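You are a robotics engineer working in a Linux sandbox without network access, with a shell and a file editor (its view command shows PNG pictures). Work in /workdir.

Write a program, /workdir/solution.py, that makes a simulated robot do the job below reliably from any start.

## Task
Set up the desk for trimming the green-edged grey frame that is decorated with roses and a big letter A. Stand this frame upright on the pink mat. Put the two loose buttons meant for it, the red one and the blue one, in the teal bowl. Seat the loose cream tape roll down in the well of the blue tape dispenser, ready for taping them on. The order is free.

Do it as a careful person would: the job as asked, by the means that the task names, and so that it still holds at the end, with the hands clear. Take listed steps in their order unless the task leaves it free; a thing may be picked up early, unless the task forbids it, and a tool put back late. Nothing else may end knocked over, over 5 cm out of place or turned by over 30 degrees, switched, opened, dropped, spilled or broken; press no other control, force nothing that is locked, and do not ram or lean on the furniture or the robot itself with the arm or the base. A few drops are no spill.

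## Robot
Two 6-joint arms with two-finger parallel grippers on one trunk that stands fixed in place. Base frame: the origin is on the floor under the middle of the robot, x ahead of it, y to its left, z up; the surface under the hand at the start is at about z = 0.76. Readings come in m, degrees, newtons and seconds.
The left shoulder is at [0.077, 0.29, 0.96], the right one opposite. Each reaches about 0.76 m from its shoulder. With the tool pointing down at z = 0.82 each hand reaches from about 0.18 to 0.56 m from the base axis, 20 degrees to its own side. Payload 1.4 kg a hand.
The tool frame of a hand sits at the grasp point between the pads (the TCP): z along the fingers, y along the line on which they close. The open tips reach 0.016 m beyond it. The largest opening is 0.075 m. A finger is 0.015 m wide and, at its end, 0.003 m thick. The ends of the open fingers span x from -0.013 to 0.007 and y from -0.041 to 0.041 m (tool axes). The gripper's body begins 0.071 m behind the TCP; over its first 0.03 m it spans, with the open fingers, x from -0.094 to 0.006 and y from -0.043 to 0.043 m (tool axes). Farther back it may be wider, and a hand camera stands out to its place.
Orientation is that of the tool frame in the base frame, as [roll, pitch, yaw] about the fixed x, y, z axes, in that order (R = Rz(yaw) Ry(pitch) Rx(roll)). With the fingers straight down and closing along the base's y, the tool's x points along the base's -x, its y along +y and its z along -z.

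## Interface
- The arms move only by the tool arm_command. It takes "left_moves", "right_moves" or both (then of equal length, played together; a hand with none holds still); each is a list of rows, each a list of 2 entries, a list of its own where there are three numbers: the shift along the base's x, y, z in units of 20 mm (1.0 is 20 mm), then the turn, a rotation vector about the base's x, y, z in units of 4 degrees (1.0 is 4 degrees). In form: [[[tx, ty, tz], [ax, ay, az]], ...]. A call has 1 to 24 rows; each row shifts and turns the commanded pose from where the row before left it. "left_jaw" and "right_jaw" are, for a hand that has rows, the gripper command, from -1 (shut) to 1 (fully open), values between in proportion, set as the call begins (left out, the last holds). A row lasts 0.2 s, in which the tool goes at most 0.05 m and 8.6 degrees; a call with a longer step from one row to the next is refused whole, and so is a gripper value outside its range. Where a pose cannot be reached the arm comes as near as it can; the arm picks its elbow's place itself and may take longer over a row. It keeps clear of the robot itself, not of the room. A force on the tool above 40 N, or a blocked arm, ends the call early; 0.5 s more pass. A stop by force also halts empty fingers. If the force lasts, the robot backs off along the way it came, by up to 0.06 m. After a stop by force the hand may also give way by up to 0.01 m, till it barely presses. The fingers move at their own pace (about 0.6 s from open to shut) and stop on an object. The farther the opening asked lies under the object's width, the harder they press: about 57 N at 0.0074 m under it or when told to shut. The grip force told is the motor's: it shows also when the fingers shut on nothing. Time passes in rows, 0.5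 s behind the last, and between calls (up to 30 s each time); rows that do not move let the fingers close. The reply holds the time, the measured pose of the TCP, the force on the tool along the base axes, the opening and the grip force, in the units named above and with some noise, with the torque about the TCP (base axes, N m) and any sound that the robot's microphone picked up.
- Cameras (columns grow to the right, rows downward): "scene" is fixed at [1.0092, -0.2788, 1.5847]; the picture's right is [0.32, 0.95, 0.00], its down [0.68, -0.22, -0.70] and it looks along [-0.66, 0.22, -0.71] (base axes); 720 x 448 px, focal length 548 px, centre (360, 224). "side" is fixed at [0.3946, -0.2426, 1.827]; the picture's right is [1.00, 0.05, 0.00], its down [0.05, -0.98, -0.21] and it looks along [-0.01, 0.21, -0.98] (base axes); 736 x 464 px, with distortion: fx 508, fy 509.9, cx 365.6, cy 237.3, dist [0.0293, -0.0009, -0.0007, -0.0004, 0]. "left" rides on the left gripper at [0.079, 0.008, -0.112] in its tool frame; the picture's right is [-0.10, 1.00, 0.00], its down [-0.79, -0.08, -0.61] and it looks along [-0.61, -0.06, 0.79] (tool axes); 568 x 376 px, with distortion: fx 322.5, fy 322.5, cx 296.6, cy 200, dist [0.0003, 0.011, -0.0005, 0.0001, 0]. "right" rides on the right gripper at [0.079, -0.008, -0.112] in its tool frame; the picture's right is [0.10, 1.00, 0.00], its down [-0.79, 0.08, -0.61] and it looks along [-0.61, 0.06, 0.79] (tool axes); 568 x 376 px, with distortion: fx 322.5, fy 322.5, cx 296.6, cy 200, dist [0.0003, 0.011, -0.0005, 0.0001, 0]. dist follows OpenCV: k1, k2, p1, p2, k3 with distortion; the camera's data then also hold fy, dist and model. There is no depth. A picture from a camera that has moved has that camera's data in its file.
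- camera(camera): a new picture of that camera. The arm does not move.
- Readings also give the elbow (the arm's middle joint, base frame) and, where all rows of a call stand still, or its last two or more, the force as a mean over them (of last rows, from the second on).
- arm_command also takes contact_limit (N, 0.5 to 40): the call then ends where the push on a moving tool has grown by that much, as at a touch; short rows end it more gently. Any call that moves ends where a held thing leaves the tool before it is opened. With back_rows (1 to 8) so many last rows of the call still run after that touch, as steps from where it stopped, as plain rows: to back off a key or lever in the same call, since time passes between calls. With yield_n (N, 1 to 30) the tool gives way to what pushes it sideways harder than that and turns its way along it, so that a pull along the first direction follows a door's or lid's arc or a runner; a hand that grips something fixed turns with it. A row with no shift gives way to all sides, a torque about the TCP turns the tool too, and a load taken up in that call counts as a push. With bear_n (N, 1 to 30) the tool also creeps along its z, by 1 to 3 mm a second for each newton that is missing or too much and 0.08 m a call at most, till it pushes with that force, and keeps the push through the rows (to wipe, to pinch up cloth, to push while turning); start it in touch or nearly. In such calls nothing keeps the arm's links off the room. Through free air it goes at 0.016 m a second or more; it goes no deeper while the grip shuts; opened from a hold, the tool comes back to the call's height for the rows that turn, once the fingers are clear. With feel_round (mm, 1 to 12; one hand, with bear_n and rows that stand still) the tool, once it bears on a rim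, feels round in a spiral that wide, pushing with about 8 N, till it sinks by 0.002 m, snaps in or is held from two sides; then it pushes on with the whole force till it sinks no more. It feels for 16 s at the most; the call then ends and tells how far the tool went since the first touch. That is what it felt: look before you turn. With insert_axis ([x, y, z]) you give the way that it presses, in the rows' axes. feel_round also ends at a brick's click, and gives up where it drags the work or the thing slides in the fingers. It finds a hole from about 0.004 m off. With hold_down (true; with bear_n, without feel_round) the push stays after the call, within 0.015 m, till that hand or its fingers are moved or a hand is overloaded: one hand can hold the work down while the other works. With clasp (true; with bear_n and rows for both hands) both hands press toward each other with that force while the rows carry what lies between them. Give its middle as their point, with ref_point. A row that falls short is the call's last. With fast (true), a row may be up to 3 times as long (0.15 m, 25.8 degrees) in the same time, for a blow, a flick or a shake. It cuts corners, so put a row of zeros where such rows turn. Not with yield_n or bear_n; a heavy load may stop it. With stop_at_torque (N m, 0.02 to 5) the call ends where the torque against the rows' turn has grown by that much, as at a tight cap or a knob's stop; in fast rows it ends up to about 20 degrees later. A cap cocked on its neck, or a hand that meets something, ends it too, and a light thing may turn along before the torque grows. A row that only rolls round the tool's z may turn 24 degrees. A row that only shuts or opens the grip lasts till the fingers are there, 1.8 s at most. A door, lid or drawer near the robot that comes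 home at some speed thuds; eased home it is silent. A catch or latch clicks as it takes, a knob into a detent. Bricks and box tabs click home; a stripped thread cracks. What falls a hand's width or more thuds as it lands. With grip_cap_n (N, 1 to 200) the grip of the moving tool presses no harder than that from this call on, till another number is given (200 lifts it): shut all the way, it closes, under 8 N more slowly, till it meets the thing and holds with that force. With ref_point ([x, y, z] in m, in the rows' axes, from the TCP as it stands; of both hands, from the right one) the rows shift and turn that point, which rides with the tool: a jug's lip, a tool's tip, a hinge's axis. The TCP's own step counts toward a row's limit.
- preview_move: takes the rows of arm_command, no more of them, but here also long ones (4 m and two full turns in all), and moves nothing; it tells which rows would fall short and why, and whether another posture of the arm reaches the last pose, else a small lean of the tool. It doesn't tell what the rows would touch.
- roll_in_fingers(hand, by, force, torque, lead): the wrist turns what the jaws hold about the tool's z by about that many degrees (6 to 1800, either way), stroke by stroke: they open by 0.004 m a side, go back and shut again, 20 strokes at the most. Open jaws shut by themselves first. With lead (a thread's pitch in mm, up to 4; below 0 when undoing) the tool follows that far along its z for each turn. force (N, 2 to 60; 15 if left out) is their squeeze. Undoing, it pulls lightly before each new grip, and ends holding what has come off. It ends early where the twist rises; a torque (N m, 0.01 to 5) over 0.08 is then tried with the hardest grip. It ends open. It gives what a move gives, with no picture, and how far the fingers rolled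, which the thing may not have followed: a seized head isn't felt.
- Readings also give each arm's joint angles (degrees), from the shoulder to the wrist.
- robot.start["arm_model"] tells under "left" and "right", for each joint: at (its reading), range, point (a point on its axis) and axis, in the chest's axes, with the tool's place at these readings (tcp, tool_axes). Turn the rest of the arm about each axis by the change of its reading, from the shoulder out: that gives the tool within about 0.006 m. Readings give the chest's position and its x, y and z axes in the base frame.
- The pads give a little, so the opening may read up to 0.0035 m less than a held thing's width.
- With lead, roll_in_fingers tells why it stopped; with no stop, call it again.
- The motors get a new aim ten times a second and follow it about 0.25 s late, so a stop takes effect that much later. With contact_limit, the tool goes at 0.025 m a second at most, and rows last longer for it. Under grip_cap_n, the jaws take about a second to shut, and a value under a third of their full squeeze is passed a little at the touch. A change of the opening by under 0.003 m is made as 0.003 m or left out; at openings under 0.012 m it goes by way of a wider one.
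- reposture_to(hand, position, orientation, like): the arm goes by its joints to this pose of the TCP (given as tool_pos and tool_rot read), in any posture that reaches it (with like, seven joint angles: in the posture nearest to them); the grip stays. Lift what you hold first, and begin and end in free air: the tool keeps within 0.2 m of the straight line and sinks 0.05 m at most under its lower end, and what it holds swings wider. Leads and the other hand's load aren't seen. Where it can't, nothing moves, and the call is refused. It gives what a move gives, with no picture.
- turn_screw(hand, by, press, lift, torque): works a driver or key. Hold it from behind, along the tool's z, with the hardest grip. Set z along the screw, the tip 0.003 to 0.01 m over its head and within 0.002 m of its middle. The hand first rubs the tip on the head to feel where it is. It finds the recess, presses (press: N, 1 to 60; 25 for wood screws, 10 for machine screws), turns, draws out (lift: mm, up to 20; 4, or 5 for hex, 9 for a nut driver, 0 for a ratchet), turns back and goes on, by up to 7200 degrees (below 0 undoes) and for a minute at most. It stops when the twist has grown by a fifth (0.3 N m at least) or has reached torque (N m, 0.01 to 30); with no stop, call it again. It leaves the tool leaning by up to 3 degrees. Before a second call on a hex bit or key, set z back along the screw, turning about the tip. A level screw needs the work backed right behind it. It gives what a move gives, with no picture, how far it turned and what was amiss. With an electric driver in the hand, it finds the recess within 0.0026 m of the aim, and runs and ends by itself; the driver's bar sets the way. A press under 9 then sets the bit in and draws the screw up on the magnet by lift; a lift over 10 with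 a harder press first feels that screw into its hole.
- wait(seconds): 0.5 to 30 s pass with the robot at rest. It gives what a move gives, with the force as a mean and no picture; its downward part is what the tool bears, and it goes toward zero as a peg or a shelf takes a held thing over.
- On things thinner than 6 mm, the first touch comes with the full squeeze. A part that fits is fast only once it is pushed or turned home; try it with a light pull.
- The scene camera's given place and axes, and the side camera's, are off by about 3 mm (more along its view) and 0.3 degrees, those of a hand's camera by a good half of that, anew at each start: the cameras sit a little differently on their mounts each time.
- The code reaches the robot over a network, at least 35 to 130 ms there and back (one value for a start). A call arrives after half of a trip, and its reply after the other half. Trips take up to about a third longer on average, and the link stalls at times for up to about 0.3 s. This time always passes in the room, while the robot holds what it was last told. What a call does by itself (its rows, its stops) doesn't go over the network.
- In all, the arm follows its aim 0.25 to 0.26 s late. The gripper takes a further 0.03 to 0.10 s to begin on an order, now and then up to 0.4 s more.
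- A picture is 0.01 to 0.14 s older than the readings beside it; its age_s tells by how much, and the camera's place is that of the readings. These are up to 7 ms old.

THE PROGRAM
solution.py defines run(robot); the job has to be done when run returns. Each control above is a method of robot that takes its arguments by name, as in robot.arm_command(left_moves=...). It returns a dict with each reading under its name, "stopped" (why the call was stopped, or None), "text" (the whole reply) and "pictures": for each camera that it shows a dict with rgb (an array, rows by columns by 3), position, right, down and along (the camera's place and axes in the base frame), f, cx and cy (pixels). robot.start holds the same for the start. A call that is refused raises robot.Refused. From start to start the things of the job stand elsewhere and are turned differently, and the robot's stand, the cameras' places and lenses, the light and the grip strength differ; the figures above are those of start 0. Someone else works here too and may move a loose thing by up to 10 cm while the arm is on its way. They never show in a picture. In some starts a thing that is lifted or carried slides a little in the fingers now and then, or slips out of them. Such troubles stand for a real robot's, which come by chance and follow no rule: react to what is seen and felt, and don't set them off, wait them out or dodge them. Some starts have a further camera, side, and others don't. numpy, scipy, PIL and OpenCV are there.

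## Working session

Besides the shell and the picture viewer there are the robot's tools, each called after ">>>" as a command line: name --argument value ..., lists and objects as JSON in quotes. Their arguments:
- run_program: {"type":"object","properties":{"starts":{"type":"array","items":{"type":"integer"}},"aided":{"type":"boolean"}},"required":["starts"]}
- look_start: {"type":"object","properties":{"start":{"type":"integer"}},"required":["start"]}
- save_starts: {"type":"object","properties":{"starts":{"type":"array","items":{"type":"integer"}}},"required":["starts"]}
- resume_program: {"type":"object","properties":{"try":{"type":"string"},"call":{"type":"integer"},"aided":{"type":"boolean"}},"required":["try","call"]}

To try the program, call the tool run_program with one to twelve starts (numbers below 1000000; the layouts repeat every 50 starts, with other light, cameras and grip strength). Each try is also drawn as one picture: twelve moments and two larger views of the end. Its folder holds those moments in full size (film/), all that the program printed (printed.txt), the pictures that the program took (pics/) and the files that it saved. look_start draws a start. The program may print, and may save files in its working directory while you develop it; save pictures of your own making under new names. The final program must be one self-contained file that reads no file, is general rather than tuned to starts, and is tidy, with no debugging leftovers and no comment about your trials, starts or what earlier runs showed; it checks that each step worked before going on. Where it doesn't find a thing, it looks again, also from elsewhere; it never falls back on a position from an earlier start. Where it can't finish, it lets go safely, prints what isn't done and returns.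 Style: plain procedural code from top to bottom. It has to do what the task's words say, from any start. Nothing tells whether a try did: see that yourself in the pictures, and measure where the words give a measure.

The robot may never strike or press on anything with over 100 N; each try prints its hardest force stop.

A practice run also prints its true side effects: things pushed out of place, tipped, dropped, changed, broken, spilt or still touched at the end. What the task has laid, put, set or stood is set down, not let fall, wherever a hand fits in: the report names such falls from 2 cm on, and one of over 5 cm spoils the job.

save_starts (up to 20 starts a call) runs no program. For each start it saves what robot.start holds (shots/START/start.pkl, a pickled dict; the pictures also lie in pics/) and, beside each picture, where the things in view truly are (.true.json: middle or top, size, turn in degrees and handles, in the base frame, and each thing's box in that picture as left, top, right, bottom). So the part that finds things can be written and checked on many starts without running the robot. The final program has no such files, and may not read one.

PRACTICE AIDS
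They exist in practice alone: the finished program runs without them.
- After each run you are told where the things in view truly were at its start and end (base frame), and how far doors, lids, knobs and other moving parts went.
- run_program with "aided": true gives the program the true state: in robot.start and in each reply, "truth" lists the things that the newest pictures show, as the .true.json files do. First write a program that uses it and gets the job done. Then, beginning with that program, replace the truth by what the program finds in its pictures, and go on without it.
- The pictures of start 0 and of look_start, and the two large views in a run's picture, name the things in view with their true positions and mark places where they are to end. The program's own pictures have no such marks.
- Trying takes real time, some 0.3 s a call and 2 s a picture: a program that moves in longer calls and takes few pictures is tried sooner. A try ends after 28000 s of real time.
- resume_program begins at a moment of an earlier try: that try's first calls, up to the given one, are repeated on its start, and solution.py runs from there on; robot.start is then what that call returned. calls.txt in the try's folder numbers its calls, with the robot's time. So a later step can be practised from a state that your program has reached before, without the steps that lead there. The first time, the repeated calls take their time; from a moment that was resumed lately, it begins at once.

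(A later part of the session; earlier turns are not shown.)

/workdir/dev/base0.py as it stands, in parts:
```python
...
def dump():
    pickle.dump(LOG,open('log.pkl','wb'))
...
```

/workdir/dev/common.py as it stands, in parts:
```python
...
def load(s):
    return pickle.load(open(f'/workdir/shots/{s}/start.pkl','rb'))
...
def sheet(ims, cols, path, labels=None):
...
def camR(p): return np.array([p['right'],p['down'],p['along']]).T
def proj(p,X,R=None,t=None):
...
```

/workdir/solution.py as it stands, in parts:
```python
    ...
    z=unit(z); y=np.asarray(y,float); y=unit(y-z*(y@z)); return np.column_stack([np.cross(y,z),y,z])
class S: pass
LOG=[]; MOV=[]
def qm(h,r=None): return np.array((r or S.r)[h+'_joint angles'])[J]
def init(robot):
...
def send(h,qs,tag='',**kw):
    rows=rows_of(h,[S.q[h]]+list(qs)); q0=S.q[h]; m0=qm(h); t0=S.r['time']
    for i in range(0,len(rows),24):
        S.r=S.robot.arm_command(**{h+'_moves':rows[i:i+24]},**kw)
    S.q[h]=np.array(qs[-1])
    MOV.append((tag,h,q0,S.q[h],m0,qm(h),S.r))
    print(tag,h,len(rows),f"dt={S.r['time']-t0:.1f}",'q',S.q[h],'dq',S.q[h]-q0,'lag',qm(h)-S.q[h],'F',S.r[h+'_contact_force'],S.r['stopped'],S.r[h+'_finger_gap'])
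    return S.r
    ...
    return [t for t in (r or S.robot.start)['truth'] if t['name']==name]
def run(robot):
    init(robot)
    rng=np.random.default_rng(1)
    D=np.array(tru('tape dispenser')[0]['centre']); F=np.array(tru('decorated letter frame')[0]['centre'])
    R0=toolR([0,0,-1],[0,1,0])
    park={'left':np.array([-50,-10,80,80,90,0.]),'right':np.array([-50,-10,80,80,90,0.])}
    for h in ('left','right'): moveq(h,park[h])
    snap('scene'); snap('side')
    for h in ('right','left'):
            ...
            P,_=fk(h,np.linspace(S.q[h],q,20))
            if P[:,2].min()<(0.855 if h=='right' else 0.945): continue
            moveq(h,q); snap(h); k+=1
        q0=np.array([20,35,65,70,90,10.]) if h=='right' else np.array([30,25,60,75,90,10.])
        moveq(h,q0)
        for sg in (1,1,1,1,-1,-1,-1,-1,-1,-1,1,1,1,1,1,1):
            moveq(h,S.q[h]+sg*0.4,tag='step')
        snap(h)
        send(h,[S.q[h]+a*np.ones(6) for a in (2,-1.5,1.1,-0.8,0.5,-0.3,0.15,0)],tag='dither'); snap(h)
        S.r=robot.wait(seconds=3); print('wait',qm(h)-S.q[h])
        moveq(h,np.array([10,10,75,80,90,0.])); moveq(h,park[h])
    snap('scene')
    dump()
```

```bash
cd /workdir; head -28 runs/004_start4/printed.txt | cut -c1-220
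python3 - <<'EOF'
import re
s=open('dev/base1.py').read()
s=s.replace("    print(tag,h,len(rows)","    say(tag,h,len(rows)")
s=s.replace("class S: pass","class S: pass\ndef say(*a):\n    with open('say.txt','a') as f: print(*a,file=f)")
open('dev/base1.py','w').write(s)
t=open('solution.py').read()
body=t[t.index('def run('):].replace("(2,-1.5,1.1,-0.8,0.5,-0.3,0.15,0)","(1.2,-1.0,0.8,-0.6,0.45,-0.3,0.15,0)")
open('solution.py','w').write(s+body)
EOF
```

```text
 left 10 dt=2.6 q [-50. -10.  80.  80.  90.   0.] dq [-14.5 -14.9 -15.7   0.9  -0.7  35.3] lag [ 0.1  0.5  0.2  0.1  0.  -0.5] F [0.4, -0.9, -3.4] None 0.0749
 right 16 dt=3.8 q [-50. -10.  80.  80.  90.   0.] dq [-81.8 -27.1  -0.8  -2.7  -0.4 -31.5] lag [ 0.7  0.7 -0.2  0.1  0.7  0.5] F [0.5, 1.8, -3.4] None 0.0749
 right 12 dt=3.0 q [10. 10. 75. 80. 90.  0.] dq [60. 20. -5.  0.  0.  0.] lag [-0.6 -0.3  0.6  0.1 -0.4 -0.8] F [-5.8, -2.5, -4.5] None 0.0749
 right 17 dt=4.1 q [ 16.57  29.78  88.81  29.97  97.3  101.03] dq [  6.57  19.78  13.81 -50.03   7.3  101.03] lag [-0.37 -0.58 -0.11  0.13 -0.5  -0.73] F [-4.1, -2.5, 1.6] None 0.0749
 right 9 dt=2.4 q [  5.17  -3.31 121.56  41.6   71.67  48.63] dq [-11.41 -33.09  32.75  11.63 -25.63 -52.4 ] lag [ 0.33  0.61  0.24 -1.5   0.33  0.47] F [5.2, 1.1, 0.9] None 0.0749
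 right 16 dt=4.0 q [  4.93  11.88 105.25  36.25  75.38 -40.3 ] dq [ -0.23  15.19 -16.31  -5.35   3.71 -88.93] lag [ 0.37 -0.08  0.15  0.15 -0.18  0.7 ] F [-3.8, -0.5, -0.3] None 0.0749
 right 8 dt=2.2 q [11.03 26.   79.41 53.09 83.13  8.78] dq [  6.1   14.12 -25.84  16.84   7.75  49.07] lag [-0.13 -0.5   0.29 -0.29 -0.23 -0.18] F [-1.4, -2.0, -0.4] None 0.0749
 right 10 dt=2.7 q [49.03 38.35 62.9  68.01 81.59 -3.58] dq [ 38.    12.35 -16.51  14.92  -1.54 -12.35] lag [ 0.07 -0.45  0.4  -0.41  0.11  0.38] F [-7.0, -7.4, -3.8] None 0.0749
 right 12 dt=3.1 q [ 20.69 -21.19 135.78  30.15 103.37 -44.85] dq [-28.34 -59.54  72.88 -37.85  21.77 -41.27] lag [ 0.01 -0.11 -0.38  0.85 -0.27  0.05] F [3.6, 3.3, 3.2] None 0.0749
 right 5 dt=1.6 q [ 11.95 -10.56 131.79  25.05 104.89 -26.8 ] dq [-8.74 10.64 -4.   -5.1   1.52 18.05] lag [ 0.25 -0.34  0.61  0.65 -0.19 -0.2 ] F [-3.4, 0.7, -0.7] None 0.0749
 right 11 dt=2.8 q [ 46.11  39.57  58.62  83.76  89.14 -38.9 ] dq [ 34.16  50.13 -73.16  58.71 -15.74 -12.1 ] lag [-0.21 -0.27  0.58 -0.46  0.56 -0.  ] F [-6.9, -7.1, -3.7] None 0.0749
 right 31 dt=7.4 q [ 11.11  36.11  80.83  32.3   79.07 105.62] dq [-35.    -3.46  22.2  -51.46 -10.07 144.52] lag [ 0.29  0.49 -0.03  0.1   0.33 -0.12] F [7.8, 0.9, 0.1] None 0.0749
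 right 8 dt=2.2 q [ 1.44 54.53 30.51 83.16 98.46 61.33] dq [ -9.68  18.42 -50.31  50.86  19.39 -44.28] lag [ 0.16 -0.53  0.99 -0.56 -0.46  0.37] F [9.8, 0.1, 4.7] None 0.0749
 right 6 dt=1.8 q [ 5.39 38.54 70.02 66.73 94.05 95.67] dq [  3.95 -15.99  39.51 -16.43  -4.4   34.34] lag [-0.29  1.06 -0.42  0.47  0.15 -0.37] F [7.2, 0.0, 0.8] None 0.0749
 right 22 dt=5.1 q [ 55.06  19.53 101.09  45.22 113.91  14.19] dq [ 49.67 -19.01  31.06 -21.5   19.85 -81.48] lag [-0.36  0.77 -0.49  0.38 -0.51  0.11] F [3.8, 5.9, 1.4] None 0.0749
 right 12 dt=3.0 q [ 6.76 27.23 90.44 34.69 94.94 18.81] dq [-48.3    7.7  -10.65 -10.53 -18.96   4.62] lag [-0.06 -0.43  0.06  0.61  0.06 -0.51] F [-4.5, -0.8, -0.9] None 0.0749
 right 7 dt=2.0 q [ 10.64   1.82 123.2   46.26  88.09  44.55] dq [  3.88 -25.41  32.77  11.57  -6.85  25.73] lag [-0.84  0.58 -0.3  -0.56  0.21 -1.05] F [5.5, 0.1, 0.6] None 0.0749
 right 17 dt=4.0 q [ 28.09   5.38 121.34  32.44  78.01 -31.95] dq [ 17.45   3.55  -1.87 -13.83 -10.08 -76.49] lag [-0.49 -0.18 -0.04  1.16  0.29  0.15] F [-2.6, -2.3, -0.8] None 0.0749
 right 17 dt=4.3 q [26.11 44.28 61.63 53.97 78.68 63.27] dq [ -1.98  38.91 -59.7   21.53   0.66  95.21] lag [ 0.49 -0.68  0.67 -0.37 -0.08  0.03] F [-10.5, -3.7, -1.7] None 0.0749
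 right 9 dt=2.4 q [20. 35. 65. 70. 90. 10.] dq [ -6.11  -9.28   3.37  16.03  11.32 -53.27] lag [ 0.   1.3 -0.9  0.1 -0.6  0.2] F [3.2, 1.2, -0.6] None 0.0749
step right 1 dt=0.7 q [20.4 35.4 65.4 70.4 90.4 10.4] dq [0.4 0.4 0.4 0.4 0.4 0.4] lag [-0.2  0.9 -1.3  0.4 -0.5 -0.1] F [6.5, 2.0, 1.8] None 0.0749
step right 1 dt=0.8 q [20.8 35.8 65.8 70.8 90.8 10.8] dq [0.4 0.4 0.4 0.4 0.4 0.4] lag [-0.2  0.4  0.1 -0.1 -0.3 -0.4] F [-4.5, -2.8, -2.0] None 0.0749
step right 1 dt=0.8 q [21.2 36.2 66.2 71.2 91.2 11.2] dq [0.4 0.4 0.4 0.4 0.4 0.4] lag [-0.2  0.  -0.  -0.1 -0.3 -0.2] F [-6.4, -2.1, -2.5] None 0.0749
step right 1 dt=0.7 q [21.6 36.6 66.6 71.6 91.6 11.6] dq [0.4 0.4 0.4 0.4 0.4 0.4] lag [-0.4 -0.4 -0.3 -0.  -0.6 -0.5] F [4.5, 0.6, 1.8] None 0.0749
step right 1 dt=0.8 q [21.2 36.2 66.2 71.2 91.2 11.2] dq [-0.4 -0.4 -0.4 -0.4 -0.4 -0.4] lag [-0.1 -0.1  0.1  0.2 -0.1 -0.1] F [4.3, 1.2, 0.8] None 0.0749
step right 1 dt=0.8 q [20.8 35.8 65.8 70.8 90.8 10.8] dq [-0.4 -0.4 -0.4 -0.4 -0.4 -0.4] lag [0.1 0.3 0.4 0.2 0.2 0.2] F [0.0, -0.1, -0.9] None 0.0749
step right 1 dt=0.8 q [20.4 35.4 65.4 70.4 90.4 10.4] dq [-0.4 -0.4 -0.4 -0.4 -0.4 -0.4] lag [0.2 0.6 0.3 0.4 0.3 0.3] F [-6.1, -0.8, -2.9] None 0.0749
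step right 1 dt=0.8 q [20. 35. 65. 70. 90. 10.] dq [-0.4 -0.4 -0.4 -0.4 -0.4 -0.4] lag [0.3 0.5 0.6 0.4 0.4 0.2] F [1.9, 0.8, -0.8] None 0.0749
```

>>> run_program --starts '[4,7]' --aided true

```text
start 4: the program ran to its end; ended at 153 s after 118 calls; force stops 0; side effects: none; picture: runs/005_start4/film.png
truly, at the start (base frame, m): decorated letter frame middle [0.444, 0.298, 0.829], turned 5.0 degrees; pink craft mat middle [0.708, 0.0, 0.761], turned -103.0 degrees; button middle [0.364, 0.187, 0.762], turned -71.0 degrees; bead bowl middle [0.485, -0.264, 0.783], turned -107.0 degrees; button middle [0.358, -0.088, 0.762], turned 49.0 degrees; tape roll middle [0.434, 0.071, 0.785], turned 157.0 degrees; tape dispenser well top [0.507, -0.06, 0.77], turned -90.0 degrees; tape strip middle [0.465, -0.06, 0.816], turned -90.0 degrees; tape dispenser middle [0.5, -0.06, 0.788], turned -90.0 degrees; frame strut middle [0.436, 0.345, 0.8], turned to 59.5 degrees (shut 0.0, open 60.0); chipboard scrap middle [0.59, -0.201, 0.761], turned -65.0 degrees; middle desk drawer middle [0.481, 0.0, 0.653], slid to 0.0 (shut 0.0, open 0.32); rubber stamp middle [0.6, 0.44, 0.774], turned -90.0 degrees; left desk drawer middle [0.482, 0.55, 0.653], slid to 0.0 (shut 0.0, open 0.32); chipboard scrap middle [0.582, -0.33, 0.761], turned -20.0 degrees; wooden plaque middle [0.615, 0.56, 0.766], turned -87.0 degrees
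truly, at the end (base frame, m): decorated letter frame middle [0.444, 0.298, 0.829], turned 5.0 degrees; pink craft mat middle [0.708, 0.0, 0.761], turned -103.0 degrees; button middle [0.364, 0.187, 0.762], turned -71.0 degrees; bead bowl middle [0.485, -0.264, 0.783], turned -107.0 degrees; button middle [0.358, -0.088, 0.762], turned 49.0 degrees; tape roll middle [0.434, 0.071, 0.785], turned 157.0 degrees; tape dispenser well top [0.507, -0.06, 0.77], turned -90.0 degrees; frame strut middle [0.436, 0.345, 0.8], turned to 59.5 degrees (shut 0.0, open 60.0)
truly, parts that move: frame strut turns from 0 (shut) to 60 (open) degrees: 59.5 at the start, 59.5 to 59.5 on the way, 59.5 at the end; middle desk drawer slides from 0 (shut) to 320 (open) mm: 0 at the start, 0 to 0 on the way, 0 at the end; left desk drawer slides from 0 (shut) to 320 (open) mm: 0 at the start, 0 to 0 on the way, 0 at the end; hole press lever turns from 0 (shut) to 30 (open) degrees: -0 at the start, -0 to -0 on the way, -0 at the end; hole press pin slides from 0 (shut) to 22 (open) mm: -0 at the start, -0 to -0 on the way, -0 at the end; trinket box lid turns from 0 (shut) to 105 (open) degrees: -0 at the start, -0 to -0 on the way, -0 at the end
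wait [ 0.1  0.  -0.3  0.4 -0.1 -0. ]
wait [-0.1  0.4 -0.6  0.4 -0.2 -0. ]

start 7: the program ran to its end; ended at 160 s after 117 calls; force stops 0; side effects: none; picture: runs/005_start7/film.png
truly, at the start (base frame, m): decorated letter frame middle [0.409, 0.205, 0.829], turned -117.0 degrees; pink craft mat middle [0.658, 0.0, 0.761], turned -103.0 degrees; button middle [0.278, 0.066, 0.762], turned -97.0 degrees; bead bowl middle [0.428, -0.348, 0.783], turned 39.0 degrees; button middle [0.384, -0.22, 0.762], turned -136.0 degrees; tape roll middle [0.415, 0.049, 0.785], turned 108.0 degrees; tape dispenser well top [0.457, -0.06, 0.77], turned -90.0 degrees; tape strip middle [0.415, -0.06, 0.816], turned -90.0 degrees; tape dispenser middle [0.45, -0.06, 0.788], turned -90.0 degrees; frame strut middle [0.453, 0.186, 0.8], turned to 59.5 degrees (shut 0.0, open 60.0); chipboard scrap middle [0.54, -0.201, 0.761], turned -65.0 degrees; chipboard scrap middle [0.532, -0.33, 0.761], turned -20.0 degrees; middle desk drawer middle [0.431, 0.0, 0.653], slid to 0.0 (shut 0.0, open 0.32); hole press lever middle [0.566, -0.41, 0.895], turned to -0.0 degrees (shut 0.0, open 30.0); self-adhesive rose middle [0.62, -0.28, 0.766], turned -16.0 degrees; self-adhesive rose middle [0.64, -0.235, 0.766], turned -53.0 degrees
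truly, at the end (base frame, m): decorated letter frame middle [0.409, 0.205, 0.829], turned -117.0 degrees; pink craft mat middle [0.658, 0.0, 0.761], turned -103.0 degrees; button middle [0.278, 0.066, 0.762], turned -97.0 degrees; bead bowl middle [0.428, -0.348, 0.783], turned 39.0 degrees; button middle [0.384, -0.22, 0.762], turned -136.0 degrees; tape roll middle [0.415, 0.049, 0.785], turned 108.0 degrees; tape dispenser well top [0.457, -0.06, 0.77], turned -90.0 degrees; hole press lever middle [0.566, -0.41, 0.895], turned to -0.0 degrees (shut 0.0, open 30.0); embosser crank middle [0.543, -0.69, 0.872], turned to 0.0 degrees (shut 0.0, open 720.0)
truly, parts that move: frame strut turns from 0 (shut) to 60 (open) degrees: 59.5 at the start, 59.5 to 59.5 on the way, 59.5 at the end; middle desk drawer slides from 0 (shut) to 320 (open) mm: 0 at the start, 0 to 0 on the way, 0 at the end; hole press lever turns from 0 (shut) to 30 (open) degrees: -0 at the start, -0 to -0 on the way, -0 at the end; embosser crank turns from 0 (shut) to 720 (open) degrees: 0 at the start, 0 to 0 on the way, 0 at the end; hole press pin slides from 0 (shut) to 22 (open) mm: -0 at the start, -0 to -0 on the way, -0 at the end; pencil box lid turns from 0 (shut) to 100 (open) degrees: -0 at the start, -0 to -0 on the way, -0 at the end; trinket box lid turns from 0 (shut) to 105 (open) degrees: -0 at the start, -0 to -0 on the way, -0 at the end
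wait [ 0.   0.1 -0.2  0.5 -0.1 -0. ]
wait [ 0.1 -0.1  0.5 -0.1 -0.  -0. ]
```

```bash
cd /workdir/dev; cat > reg.py <<'EOF'
import numpy as np, cv2
from scipy.spatial.transform import Rotation as Rot
from common import proj, camR
DESK=0.76
RES=0.0015; X0,Y0=0.0,-0.7; NX,NY=680,950
GX,GY=np.meshgrid(X0+RES*np.arange(NX),Y0+RES*np.arange(NY),indexing='ij')
GRID=np.stack([GX,GY,np.full_like(GX,DESK)],-1)
def blur(a,s): return cv2.GaussianBlur(a,(0,0),s)
def flat_mask(rgb):
    f=blur(rgb.astype(np.float32),0.8)+1; r,g,b=f[...,0],f[...,1],f[...,2]
    return (r>45)&(r>1.08*g)&(r>1.3*b)
def grain(p,R,t,box=None):
    G=GRID if box is None else GRID[box]
    uv=proj(p,G,R,t).astype(np.float32)
    rgb=p['rgb'].astype(np.float32)
    lum=rgb[...,1]*0.7+rgb[...,2]*0.15+rgb[...,0]*0.15
    d=np.linalg.norm(G-t,axis=-1); foot=d*d/(t[2]-DESK)/p['f']
    near=np.median(foot[(uv[...,0]>0)&(uv[...,0]<rgb.shape[1])&(uv[...,1]>0)&(uv[...,1]<rgb.shape[0])])
    if near<RES: lum=blur(lum,0.5*RES/near)
    a=np.log(cv2.remap(lum,uv[...,0],uv[...,1],cv2.INTER_CUBIC).clip(0)+10)
    m=cv2.morphologyEx(flat_mask(p['rgb']).astype(np.uint8),cv2.MORPH_CLOSE,np.ones((7,7),np.uint8))
    m=cv2.erode(m,np.ones((3,3),np.uint8),borderValue=0)
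    w=(cv2.remap(m,uv[...,0],uv[...,1],cv2.INTER_NEAREST)*(foot<0.005)).astype(np.float32)
    sm=lambda x,s: blur(x*w,s)/(blur(w,s)+1e-4)
    hp=sm(a,0.9)-sm(a,3.5)
    return (hp/np.sqrt(sm(hp*hp,5)+0.008**2)*w).astype(np.float32),w
def shift_jac(P,t):
    d=P-t; k=np.stack([np.eye(3)[0]-np.outer(d[:,0]/d[:,2],[0,0,1]),np.eye(3)[1]-np.outer(d[:,1]/d[:,2],[0,0,1])],1)
    return np.concatenate([k,np.cross(d[:,None,:],k)],-1)
def view_box(p,R,t):
    uv=proj(p,GRID[::8,::8],R,t); d=np.linalg.norm(GRID[::8,::8]-t,axis=-1)
    i,j=np.nonzero((uv[...,0]>0)&(uv[...,0]<p['rgb'].shape[1])&(uv[...,1]>0)&(uv[...,1]<p['rgb'].shape[0])&(d*d/(t[2]-DESK)/p['f']<0.005))
    return np.s_[max(0,i.min()*8-16):i.max()*8+16,max(0,j.min()*8-16):j.max()*8+16]
def register(p,ref,R,t,st=0.012,sr=0.06,dbg=None):
    rng=np.random.default_rng(0); A,Aw=ref; R0,t0=R,t
    sig=np.array([st]*3+[sr]*3)
    for S,half in ((26,14),(6,12)):
        box=view_box(p,R,t); B,Bw=grain(p,R,t,box); a=np.pad(A,S)[box[0].start:,box[1].start:]; aw=Aw[box]; G=GRID[box]
        maps=[];P=[]
        for i in range(half,B.shape[0]-half,half):
            for j in range(half,B.shape[1]-half,half):
                s=np.s_[i-half:i+half,j-half:j+half]
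                if (Bw[s]*aw[s]).mean()<0.6: continue
                maps.append(cv2.matchTemplate(a[i-half:i+half+2*S,j-half:j+half+2*S],B[s],cv2.TM_CCOEFF_NORMED)); P.append(G[i,j])
        if len(P)<8: return None
        M=np.maximum(np.array(maps),0)**2; P=np.array(P); Jm=shift_jac(P,t)/RES; idx=np.arange(len(P))
        def score(X,M):
            d=np.rint(np.einsum('pab,nb->npa',Jm,X)).astype(int)+S
            ok=((d>=0)&(d<=2*S)).all(-1); d=d.clip(0,2*S)
            return (M[idx,d[...,0],d[...,1]]*ok).mean(1)
        C=np.linalg.inv(np.einsum('pab,pac->bc',Jm,Jm)/len(P)+np.diag(1/sig**2)*4); Lc=np.linalg.cholesky(C)
        X=rng.normal(size=(4000,6))*sig*(0.6 if S>10 else 0.0)
        for wd in ((5,3,2,1,1) if S>10 else (2,1,1,0.5)):
            Md=np.array([cv2.dilate(m,np.ones((2*int(wd)-1,)*2,np.uint8)) for m in M]) if wd>1 else M
            for it in range(3):
                X=np.concatenate([X,X[rng.integers(len(X),size=600)]+rng.normal(size=(600,6))@Lc.T*wd*0.7])
                X=X[np.argsort(-score(X,Md))[:40]]
        x=X[0]; t=t+x[:3]; R=Rot.from_rotvec(x[3:]).as_matrix()@R
    box=view_box(p,R,t); a=A[box]; aw=Aw[box]; G=GRID[box]
    for it in range(5):
        B,Bw=grain(p,R,t,box); w=cv2.erode(aw*Bw,np.ones((3,3),np.uint8))
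        c=blur(a*B*w,7)/np.sqrt(blur(a*a*w,7)*blur(B*B*w,7)+1e-4)
        ww=w*np.clip((c-0.35)/0.4,0,1); sel=ww>0
        gx,gy=np.gradient((a+B)/2,RES)
        Jr=np.einsum('pa,pab->pb',np.stack([gx[sel],gy[sel]],-1),shift_jac(G[sel],t))
        H=(Jr*ww[sel,None]).T@Jr; x=np.linalg.solve(H+np.diag(1/sig**2),(Jr*ww[sel,None]).T@(B-a)[sel])*1.3
        t=t+x[:3]; R=Rot.from_rotvec(x[3:]).as_matrix()@R
    if dbg is not None: dbg.append((a,B,ww))
    return R,t,H,ww.sum()/max(w.sum(),1),ww.sum()*RES*RES
EOF
cat > t2.py <<'EOF'
import sys,time
from common import *; from reg import *; from kin import *
np.set_printoptions(precision=1,suppress=True,linewidth=200)
run=sys.argv[1]
st,LOG,MOV=pickle.load(open(f'/workdir/runs/{run}/log.pkl','rb'))
sc=LOG[0][2]; sd=LOG[1][2]
refs=[grain(p,camR(p),p['position']) for p in (sc,sd)]
out=[];dbg=[]
for tag,c,p,r,q,tr in LOG:
    if c not in SIDE: continue
    R0=camR(p); t0=p['position']; tcp=np.array(r[c+'_tool_pos']); o=[]
    s=f"{c[0]} "
    for ref in refs:
        T=time.time(); res=register(p,ref,R0,t0,dbg=dbg)
        o.append(res)
        if res is None: s+='none'; continue
        R,t,H,qual,area=res; dR=R@R0.T
        s+=f"| d={(t+dR@(tcp-t0)-tcp)*1000} r={np.degrees(Rot.from_matrix(dR).as_rotvec())} q={qual:.2f} a={area*1e4:.0f} "
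    print(s,f'{time.time()-T:.1f}'); out.append((c,p,r,q,o))
pickle.dump(out,open(f'/workdir/tmp/{run}.pkl','wb'))
a,B,w=dbg[4]; f=lambda x:np.clip(128+50*x,0,255).astype(np.uint8)
sheet([f(a),f(B),(w*255).astype(np.uint8)],3,'/workdir/tmp/s.png')
EOF
python3 t2.py 005_start4
```

```text
r | d=[-5.3  4.7 12.5] r=[ 3.  -2.5 -0.5] q=0.50 a=391 | d=[-0.9 -0.4 10.6] r=[ 3.4 -3.2 -1. ] q=0.35 a=767  1.1
r | d=[-3.7  3.   9.1] r=[ 2.6 -3.1 -0.7] q=0.64 a=885 | d=[1.3 4.7 9.1] r=[ 2.2 -3.1 -1.6] q=0.58 a=1215  1.2
r | d=[-5.6  6.7  5.6] r=[ 2.5 -3.2 -0.9] q=0.49 a=681 | d=[-1.1  3.8 20.8] r=[-0.1 -0.9 -3. ] q=0.22 a=418  0.9
r | d=[-2.1  5.7  6.8] r=[ 3.  -2.5 -1. ] q=0.73 a=809 | d=[1.7 3.8 7.9] r=[ 2.6 -2.7 -1.7] q=0.55 a=1081  0.9
r | d=[-13.1  14.4   1.1] r=[ 3.8 -1.  -1.3] q=0.25 a=408 | d=[-3.7 20.  10.4] r=[ 1.4  0.7 -2.5] q=0.21 a=406  1.0
r | d=[-7.4  9.6  4.9] r=[ 3.9 -3.3 -0.3] q=0.48 a=785 | d=[15.6 28.7 23.4] r=[-1.7  3.4 -2.6] q=0.15 a=345  1.1
r | d=[ 8.9 39.6 11.2] r=[-3.   1.  -1.1] q=0.09 a=110 | d=[20.  27.3 30.3] r=[-3.   5.1 -1.2] q=0.08 a=178  1.1
r | d=[-13.3  12.7  -4.7] r=[ 4.  -1.9 -2. ] q=0.35 a=693 | d=[-7.5 12.6 -2.8] r=[ 3.5 -1.8 -2.6] q=0.38 a=797  1.1
r | d=[-7.7  4.1 11.5] r=[ 2.8 -2.7 -0.2] q=0.56 a=460 | d=[-1.3  0.3 10.7] r=[ 2.6 -2.8 -1. ] q=0.34 a=662  0.9
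r | d=[ 3.6  2.4 16.8] r=[ 2.6 -7.2 -1.4] q=0.71 a=181 | d=[33.5  0.7  9.9] r=[ 3.1 -0.5 -2.1] q=0.24 a=536  1.1
r | d=[-13.4  -1.3  -7.5] r=[ 2.1 -2.1 -1.8] q=0.41 a=378 | d=[-7.8 -2.6 -6.5] r=[ 2.1 -1.9 -2.3] q=0.37 a=931  1.2
r | d=[-13.2  14.2  -0.7] r=[ 4.8 -0.8 -1.3] q=0.55 a=1027 | d=[-8.5 15.2 -0.5] r=[ 4.6 -1.  -2. ] q=0.60 a=1167  1.0
r | d=[-4.2  5.7  8.1] r=[ 2.5 -3.5 -0.6] q=0.68 a=406 | d=[2.1 3.2 5.7] r=[ 2.5 -3.8 -1.3] q=0.47 a=783  0.8
r | d=[-1.2  4.1  3.2] r=[ 2.6 -3.4 -1.5] q=0.54 a=716 | d=[3.4 5.9 1.9] r=[ 2.1 -3.8 -2.3] q=0.49 a=956  1.0
r | d=[-4.9 17.3 11.1] r=[ 0.1 -0.3 -1.7] q=0.18 a=349 | d=[-3.8  8.4  7.3] r=[ 3.3 -1.8 -2. ] q=0.48 a=817  0.8
r | d=[-7.1  8.3  7.8] r=[ 3.9 -1.6 -0.7] q=0.51 a=861 | d=[-0.7  7.6  7.8] r=[ 3.1 -1.8 -1.5] q=0.46 a=951  1.0
r | d=[-3.3  8.3 -1.6] r=[ 3.5 -2.9 -1.6] q=0.51 a=850 | d=[1.2 7.8 0.6] r=[ 3.  -2.8 -2.4] q=0.45 a=1091  1.3
r | d=[-4.2 10.3 -2.1] r=[ 3.4 -2.8 -1.4] q=0.50 a=886 | d=[0.2 9.9 0.4] r=[ 2.8 -2.7 -2.2] q=0.44 a=1106  1.3
l | d=[-8.4  5.5  3.4] r=[ 0.5  1.6 -1.5] q=0.61 a=1307 | d=[-0.4  4.7 -0.3] r=[ 0.2  1.1 -2.2] q=0.66 a=1456  1.2
l | d=[-8.2  8.5 -2.2] r=[ 1.6  1.4 -1.7] q=0.72 a=1031 | d=[ 1.3  7.8 -2.5] r=[ 1.3  1.6 -2.5] q=0.75 a=1165  0.8
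l | d=[-8.2  4.5  3.7] r=[ 0.2  1.8 -1.4] q=0.47 a=1071 | d=[-0.7  4.3 -0.3] r=[-0.2  1.3 -2.2] q=0.59 a=1428  1.3
l | d=[-5.8  7.1 -1.9] r=[ 2.   2.1 -1.3] q=0.77 a=1383 | d=[ 1.8  9.1 -3.9] r=[ 1.6  2.  -2.2] q=0.73 a=1584  1.3
l | d=[-6.7 12.1 -2.3] r=[ 0.4  1.4 -1.9] q=0.59 a=751 | d=[-0.2  5.1 -2.8] r=[ 0.7  0.9 -2.2] q=0.72 a=1239  0.9
l | d=[-10.5  -0.    1.9] r=[ 0.3  1.8 -1.3] q=0.51 a=864 | d=[-2.6  0.6  0.8] r=[-0.2  1.7 -2. ] q=0.52 a=1020  1.0
l | d=[-7.5  6.5  1.1] r=[-0.2  0.8 -1.5] q=0.55 a=1163 | d=[-0.8  6.6  1.2] r=[-0.4  0.8 -2.1] q=0.64 a=1477  1.2
l | d=[-10.6   8.2  -3.4] r=[ 0.6  0.4 -2.3] q=0.60 a=769 | d=[-3.   2.1 -3.6] r=[ 0.6  0.3 -2.4] q=0.69 a=1129  0.8
l | d=[-5.6  7.4  2.5] r=[ 0.1  1.6 -1.4] q=0.53 a=1102 | d=[ 0.4  7.6 -0.4] r=[-0.2  1.2 -2.1] q=0.59 a=1444  1.3
l | d=[-4.7  7.1 -1.3] r=[ 1.3  1.3 -1.7] q=0.55 a=868 | d=[ 1.   8.9 -3.4] r=[ 0.8  1.  -2.6] q=0.56 a=1284  1.2
l | d=[-6.3  2.9  1.7] r=[ 0.2  1.1 -1.5] q=0.44 a=964 | d=[-2.2  5.  -1.6] r=[-0.3  0.3 -2.5] q=0.60 a=1334  1.1
l | d=[-6.4  3.1  1. ] r=[ 0.6  1.3 -1.4] q=0.46 a=986 | d=[-0.8  6.5 -0.7] r=[-0.1  1.  -2.4] q=0.57 a=1249  1.1
l | d=[-9.2  5.9 -6.2] r=[ 1.   2.1 -2. ] q=0.61 a=835 | d=[-2.7  2.1 -6.1] r=[ 0.6  1.9 -2.3] q=0.61 a=973  0.8
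l | d=[-6.7  6.5  2. ] r=[ 0.4  2.3 -1.2] q=0.52 a=1187 | d=[ 0.2  7.  -2.3] r=[-0.   1.7 -2. ] q=0.60 a=1606  1.6
l | d=[-2.   9.2 -6.2] r=[ 2.5  0.8 -1.5] q=0.70 a=862 | d=[ 4.4 10.7 -6.9] r=[ 2.1  0.8 -2.3] q=0.68 a=1019  0.7
l | d=[-6.8  5.6 -0.3] r=[ 1.   2.  -1.7] q=0.57 a=1231 | d=[-0.3  7.5 -1.8] r=[ 0.6  1.8 -2.5] q=0.59 a=1548  1.5
l | d=[-6.8  6.8  2.3] r=[ 0.3  1.4 -1.5] q=0.64 a=1570 | d=[0.3 5.3 0. ] r=[ 0.1  1.1 -2.1] q=0.64 a=2003  1.6
l | d=[-7.2  5.4  2.1] r=[ 0.3  1.5 -1.7] q=0.63 a=1539 | d=[-0.1  4.1 -0. ] r=[ 0.1  1.2 -2.3] q=0.63 a=1994  1.6
```

View /workdir/tmp/s.png

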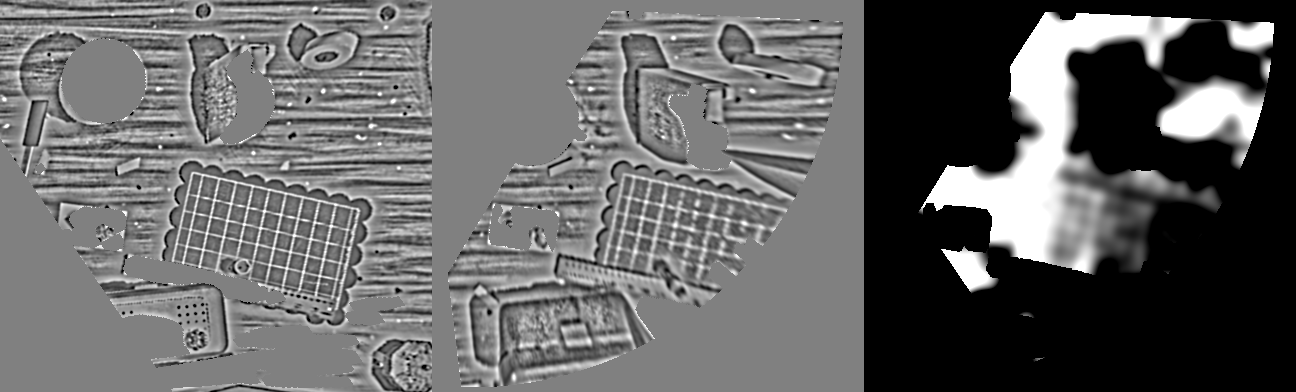

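```bash
cd /workdir/dev; python3 - <<'EOF'
s=open('reg.py').read()
a=s.index('def register'); b=s.index('    box=view_box(p,R,t); a=A[box]')
s=s[:a]+'''def set_mat(p):
    GRID[...,2]=DESK
    uv=proj(p,GRID).astype(np.float32); f=blur(cv2.remap(p['rgb'],uv[...,0],uv[...,1],cv2.INTER_LINEAR).astype(np.float32),1)
    m=((f[...,0]>1.25*f[...,1])&(f[...,2]>f[...,1]*0.97)&(f[...,0]>150)).astype(np.uint8)
    m=cv2.morphologyEx(m,cv2.MORPH_CLOSE,np.ones((5,5),np.uint8))
    n,l,st,_=cv2.connectedComponentsWithStats(m); k=1+np.argmax(st[1:,4])
    GRID[...,2]+=0.002*blur((l==k).astype(np.float32),1.5)
def register(p,ref,R,t,st=0.012,sr=0.06,dbg=None,stages=((30,12),(12,12))):
    rng=np.random.default_rng(0); A,Aw=ref; R0,t0=R,t
    sig=np.array([st]*3+[sr]*3)
    for S,half in stages:
        box=view_box(p,R,t); B,Bw=grain(p,R,t,box); a=np.pad(A,S)[box[0].start:,box[1].start:]; aw=Aw[box]; G=GRID[box]
        maps=[];P=[]
        for i in range(half,B.shape[0]-half,half):
            for j in range(half,B.shape[1]-half,half):
                s=np.s_[i-half:i+half,j-half:j+half]
                if (Bw[s]*aw[s]).mean()<0.6: continue
                maps.append(cv2.matchTemplate(a[i-half:i+half+2*S,j-half:j+half+2*S],B[s],cv2.TM_CCOEFF_NORMED)); P.append(G[i,j])
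        if len(P)<8: return None
        M=np.maximum(np.array(maps),0)**2; P=np.array(P); Jm=shift_jac(P,t)/RES; idx=np.arange(len(P))
        def score(X,M):
            d=np.rint(X@Jm.reshape(-1,6).T).astype(int).reshape(len(X),-1,2)+S
            ok=((d>=0)&(d<=2*S)).all(-1); d=d.clip(0,2*S)
            return (M[idx,d[...,0],d[...,1]]*ok).mean(1)
        best=M.reshape(len(P),-1).argmax(1); D=np.stack(np.unravel_index(best,M.shape[1:]),-1)-S
        pr=(M.max((1,2))-M.mean((1,2)))**2
        pick=rng.choice(len(P),(3000,3),p=pr/pr.sum()); Jp=Jm[pick].reshape(-1,6,6)
        X=np.linalg.solve(Jp.transpose(0,2,1)@Jp+np.diag(1/sig**2),Jp.transpose(0,2,1)@D[pick].reshape(-1,6,1))[...,0]
        Lc=np.linalg.cholesky(np.linalg.inv(np.einsum('pab,pac->bc',Jm,Jm)/len(P)+np.diag(1/sig**2)*4))
        for wd in (2,1,0.5):
            Md=np.array([cv2.dilate(m,np.ones((3,3),np.uint8)) for m in M]) if wd>1 else M
            for it in range(3):
                X=X[np.argsort(-score(X,Md))[:30]]
                X=np.concatenate([X,X[rng.integers(len(X),size=400)]+rng.normal(size=(400,6))@Lc.T*wd*0.5])
        x=X[np.argmax(score(X,M))]; t=t+x[:3]; R=Rot.from_rotvec(x[3:]).as_matrix()@R
'''+s[b:]
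s=s.replace("return (r>45)&(r>1.08*g)&(r>1.3*b)","return (r>45)&(r>1.08*g)&(r>1.3*b)&((r>1.9*b)|(r>130))")
open('reg.py','w').write(s)
s=open('t2.py').read()
s=s.replace("refs=[","set_mat(sd)\nrefs=[").replace("    print(s,f'{time","    if len(sys.argv)>2: print(s,f'{time").replace("); out.append",")\n    out.append")
open('t2.py','w').write(s)
EOF
python3 t2.py 005_start4 v | head -18; python3 t2.py 005_start7
cat > t3.py <<'EOF'
import sys
from common import *; from kin import *
from scipy.optimize import least_squares
np.set_printoptions(precision=2,suppress=True,linewidth=200)
def grav(h,q):
    P,R,(S,E,W,V)=fk(h,q,True); out=np.zeros(6)
    def U(q):
        P,R,(S,E,W,V)=fk(h,q,True); return 1.0*(S[2]+E[2])/2+1.0*(E[2]+W[2])/2+0.4*W[2]+0.4*V[2]+0.6*(V+0.06*R[:,2])[2]
    for i in range(6):
        d=np.zeros(6); d[i]=0.01; out[i]=-(U(q+d)-U(q-d))/np.radians(0.02)*9.81
    return out
for run in sys.argv[1:]:
  data=pickle.load(open(f'/workdir/tmp/{run}.pkl','rb'))
  for h in ('right','left'):
   for ref in (1,):
    D=[(p,r,o[ref],qc) for c,p,r,qc,o in data if c==h and o[ref] is not None and o[ref][3]>0.35]
    pre=[]
    for p,r,o,qc in D:
        q=np.array(r[h+'_joint angles'])[J]; P,R=fk(h,q); pre.append((q,R.T@(p['position']-P),R.T@camR(p),grav(h,q),qc[h]-q))
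    for mode in ('off','off+sag','off+sag+tool','off+sag+tool+play','off+sag+tool+gain'):
        def res(x,raw=False):
            out=[]
            for (p,r,o,qc),(q,ct,cR,g,lag) in zip(D,pre):
                qq=q+x[:6]
                if 'sag' in mode: qq=qq+x[6:12]*g
                if 'play' in mode: qq=qq+x[24:30]*np.tanh(lag/0.15)
                if 'gain' in mode: qq=qq+x[24:30]*np.sin(np.radians(q-[20,20,80,50,90,0]))
                P,R=fk(h,qq)
                if 'tool' in mode: P=P+R@x[18:21]*1e-3; R=R@Rot.from_rotvec(x[21:24],degrees=True).as_matrix()
                W=Rot.from_rotvec(x[15:18],degrees=True).as_matrix(); P=W@(P-[0.5,0,0.76])+[0.5,0,0.76]+x[12:15]*1e-3; R=W@R
                Rt=o[0]@cR.T; Pt=o[1]-Rt@ct
                out.append(np.r_[(Pt-P)*1e3,np.degrees(Rot.from_matrix(Rt@R.T).as_rotvec())])
            out=np.array(out)
            if raw: return out
            return np.r_[(out/[1,1,1,.2,.2,.2]).ravel(),x/np.r_[[3]*6,[1]*6,6,6,3,.2,.2,.4,[10]*3,[3]*3,[1]*6]]
        f=least_squares(res,np.zeros(30),loss='soft_l1'); x=f.x
        print(run,h,ref,len(D),mode,'rms',np.sqrt((res(x,True)**2).mean(0)))
        if 'tool' in mode: print('     off',x[:6],'sag',x[6:12],'world',x[12:18],'tool',x[18:24],'x',x[24:])
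EOF
python3 t3.py 005_start4 005_start7
```

```text
r | d=[-7.4  1.6 11.3] r=[ 3.7 -3.3 -0.7] q=0.71 a=408 | d=[-0.8  0.1 11.5] r=[ 3.4 -3.2 -1.1] q=0.44 a=782  0.6
r | d=[-4.   2.6  8. ] r=[ 2.7 -3.3 -0.7] q=0.73 a=943 | d=[0.5 3.4 8.6] r=[ 2.5 -3.4 -1.4] q=0.68 a=1257  0.7
r | d=[-5.9  5.7  4.9] r=[ 2.7 -3.4 -0.8] q=0.62 a=851 | d=[-2.1  4.2  6.8] r=[ 2.5 -3.3 -1.4] q=0.58 a=1031  1.0
r | d=[-5.1  5.5  6.8] r=[ 2.9 -3.1 -1.2] q=0.76 a=833 | d=[0.4 3.6 8.1] r=[ 2.8 -3.  -1.6] q=0.56 a=1075  0.7
r | d=[-13.2  14.2   1.2] r=[ 3.8 -1.  -1.3] q=0.27 a=420 | d=[-7.8 15.4  2.8] r=[ 3.2 -1.  -2. ] q=0.29 a=478  0.6
r | d=[-7.5  9.1  4.3] r=[ 4.  -3.4 -0.3] q=0.61 a=877 | d=[-4.3  9.1  6.6] r=[ 3.9 -3.3 -0.9] q=0.64 a=1093  1.0
r | d=[-4.6  6.5  3.7] r=[ 3.6 -4.  -0. ] q=0.53 a=542 | d=[10.4 31.1  3.9] r=[-3.3 -0.7 -2.1] q=0.10 a=176  0.9
r | d=[-13.4  12.5  -4.6] r=[ 3.9 -1.9 -2. ] q=0.37 a=709 | d=[-8.2 12.6 -3.4] r=[ 3.5 -2.  -2.6] q=0.42 a=799  0.6
r | d=[-7.9  2.7 11.9] r=[ 2.9 -2.9 -0.5] q=0.74 a=494 | d=[-1.   1.  11.8] r=[ 2.7 -2.7 -1. ] q=0.46 a=708  0.7
r | d=[ 3.6  2.7 16.8] r=[ 2.5 -7.2 -1.4] q=0.79 a=194 | d=[ 8.7 -0.4 17.1] r=[ 2.6 -7.1 -1.7] q=0.50 a=1076  0.7
r | d=[-13.3  -1.3  -7.5] r=[ 2.1 -2.  -1.9] q=0.61 a=393 | d=[-7.8 -2.7 -6.4] r=[ 2.1 -1.9 -2.3] q=0.56 a=944  0.8
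r | d=[-13.7  14.5  -0.6] r=[ 4.8 -0.9 -1.4] q=0.59 a=1072 | d=[-8.3 15.2 -1.2] r=[ 4.6 -1.1 -2. ] q=0.65 a=1233  0.7
r | d=[-3.7  5.1  6.8] r=[ 2.8 -3.7 -0.8] q=0.70 a=414 | d=[1.1 3.3 7.3] r=[ 2.7 -3.7 -1.3] q=0.51 a=818  1.0
r | d=[-1.3  3.4  2. ] r=[ 2.7 -3.8 -1.6] q=0.58 a=741 | d=[2.9 4.7 2.7] r=[ 2.5 -3.8 -2.2] q=0.53 a=992  1.0
r | d=[-8.8  9.4  4.1] r=[ 3.6 -2.4 -1.3] q=0.48 a=866 | d=[-4.4 10.   5.5] r=[ 3.3 -2.3 -2. ] q=0.53 a=859  1.0
r | d=[-8.9  8.3  8.9] r=[ 3.4 -2.  -0.8] q=0.57 a=885 | d=[-1.9  7.   7.5] r=[ 3.3 -2.2 -1.3] q=0.49 a=921  0.9
r | d=[-5.2  8.3 -1. ] r=[ 3.3 -3.2 -1.7] q=0.54 a=879 | d=[ 0.1  7.2 -0.2] r=[ 3.2 -3.1 -2.2] q=0.45 a=1059  0.9
r | d=[-5.9 10.3 -1.3] r=[ 3.2 -3.1 -1.5] q=0.53 a=912 | d=[-0.7  9.3 -0.6] r=[ 3.1 -3.1 -2. ] q=0.44 a=1082  0.8
005_start4 right 1 16 off rms [3.24 1.47 4.18 0.16 0.93 0.16]
005_start4 right 1 16 off+sag rms [3.3  1.51 4.18 0.15 0.92 0.16]
005_start4 right 1 16 off+sag+tool rms [3.04 0.95 4.09 0.16 0.93 0.15]
     off [-0.41 -0.21 -0.39 -3.97 -1.77  1.06] sag [-0.    0.03  0.1   0.34  0.51 -0.  ] world [-15.12  -2.94   3.09  -0.14  -0.3   -0.05] tool [-1.47  1.84  2.41  0.09  0.04  0.92] x [0. 0. 0. 0. 0. 0.]
005_start4 right 1 16 off+sag+tool+play rms [2.46 0.68 3.8  0.15 0.81 0.08]
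     off [-0.48  0.22 -0.82 -3.95 -1.82  0.98] sag [ 0.    0.01  0.17 -0.33  0.75  0.  ] world [-16.1   -2.16   4.08  -0.04  -0.29  -0.07] tool [-1.69  1.45  2.11  0.2  -0.03  0.87] x [-0.12 -0.12 -0.12 -0.26 -0.07 -0.07]
005_start4 right 1 16 off+sag+tool+gain rms [2.93 0.96 4.   0.14 0.85 0.13]
     off [-0.42 -1.04 -1.52 -3.07 -1.78  1.08] sag [-0.    0.13  0.24 -0.82  0.07  0.  ] world [-14.95  -2.96   1.64  -0.14  -0.38  -0.05] tool [-1.46  1.88  3.02  0.07  0.06  0.93] x [-0.02 -0.56  0.01 -0.94 -0.3  -0.1 ]
005_start4 left 1 18 off rms [0.62 1.15 1.04 0.15 0.12 0.12]
005_start4 left 1 18 off+sag rms [0.53 0.92 0.77 0.09 0.12 0.12]
005_start4 left 1 18 off+sag+tool rms [0.48 0.61 0.73 0.08 0.1  0.11]
     off [-0.49 -0.53  0.19  0.75 -1.6  -1.15] sag [0.   0.06 0.08 0.22 1.   0.  ] world [ 8.28  1.56  0.93  0.14 -0.65 -0.17] tool [ 0.82  1.38 -2.69 -0.02  0.12  1.04] x [0. 0. 0. 0. 0. 0.]
005_start4 left 1 18 off+sag+tool+play rms [0.39 0.52 0.65 0.07 0.1  0.09]
     off [-0.55 -0.54 -0.23  0.76 -1.61 -1.16] sag [ 0.    0.07  0.16  0.11  0.82 -0.  ] world [ 7.48  1.75  1.52  0.13 -0.65 -0.17] tool [ 0.52  0.86 -2.28 -0.01  0.08  1.09] x [-0.12 -0.04 -0.   -0.   -0.05 -0.05]
005_start4 left 1 18 off+sag+tool+gain rms [0.47 0.56 0.66 0.07 0.1  0.12]
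     off [-0.46 -0.46  0.28  0.98 -1.56 -1.14] sag [-0.    0.08 -0.02  0.22  0.18  0.  ] world [ 7.88  1.74  0.81  0.1  -0.71 -0.17] tool [ 0.92  1.33 -2.69 -0.02  0.15  1.03] x [-0.16  0.05  0.23 -0.03 -0.41 -0.05]
005_start7 right 1 17 off rms [1.12 1.48 1.35 0.23 0.31 0.17]
005_start7 right 1 17 off+sag rms [1.   1.58 1.15 0.2  0.28 0.17]
005_start7 right 1 17 off+sag+tool rms [1.12 1.2  1.05 0.17 0.28 0.17]
     off [ 0.09 -0.6  -0.61 -1.97  0.13 -0.87] sag [ 0.    0.07  0.23 -0.03  0.15  0.  ] world [-8.03 -8.95  0.55 -0.27 -0.69  0.06] tool [-1.81 -0.31 -2.16 -0.04 -0.12 -0.85] x [0. 0. 0. 0. 0. 0.]
005_start7 right 1 17 off+sag+tool+play rms [0.98 0.96 1.03 0.17 0.26 0.14]
     off [-0.   -0.21 -0.44 -2.02  0.2  -0.93] sag [ 0.    0.05  0.18 -0.12  0.02  0.  ] world [-8.65 -8.23  1.76 -0.19 -0.71  0.05] tool [-1.25 -0.08 -2.3  -0.11 -0.1  -0.92] x [-0.13  0.06  0.04  0.14 -0.07 -0.1 ]
005_start7 right 1 17 off+sag+tool+gain rms [0.87 1.15 0.89 0.16 0.23 0.15]
     off [ 0.07 -1.26 -2.19 -1.31  0.16 -0.86] sag [ 0.    0.2   0.36 -0.33  0.07 -0.  ] world [-9.56 -9.22  0.3  -0.24 -0.72  0.05] tool [-1.78 -0.3  -0.91 -0.05 -0.12 -0.84] x [-0.26 -0.38  0.67  0.11 -0.27 -0.09]
005_start7 left 1 17 off rms [0.82 1.15 1.18 0.26 0.22 0.18]
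005_start7 left 1 17 off+sag rms [0.81 1.   1.18 0.2  0.15 0.17]
005_start7 left 1 17 off+sag+tool rms [0.49 0.76 1.1  0.13 0.15 0.15]
     off [ 0.53 -0.05 -0.11  2.1   0.44 -0.55] sag [0.   0.04 0.11 0.35 1.67 0.  ] world [11.89 -7.91  2.35  0.23 -0.92  0.03] tool [ 0.64 -1.35 -0.21 -0.03  0.31  0.65] x [0. 0. 0. 0. 0. 0.]
005_start7 left 1 17 off+sag+tool+play rms [0.47 0.4  0.99 0.13 0.16 0.08]
     off [ 0.5  -0.18 -0.18  2.02  0.48 -0.55] sag [-0.    0.05  0.15  0.17  1.22 -0.  ] world [10.87 -7.77  3.17  0.24 -0.86  0.03] tool [ 0.44 -1.91  0.59 -0.01  0.33  0.69] x [-0.15 -0.07 -0.02 -0.05 -0.04 -0.03]
005_start7 left 1 17 off+sag+tool+gain rms [0.49 0.71 1.05 0.12 0.14 0.13]
     off [ 0.52 -0.42  0.12  2.39  0.5  -0.52] sag [-0.    0.1  -0.    0.4   0.17 -0.  ] world [12.08 -8.07  2.02  0.18 -0.97  0.03] tool [ 0.86 -1.48  0.11 -0.02  0.35  0.62] x [ 0.04 -0.08  0.3   0.   -0.63 -0.09]
```

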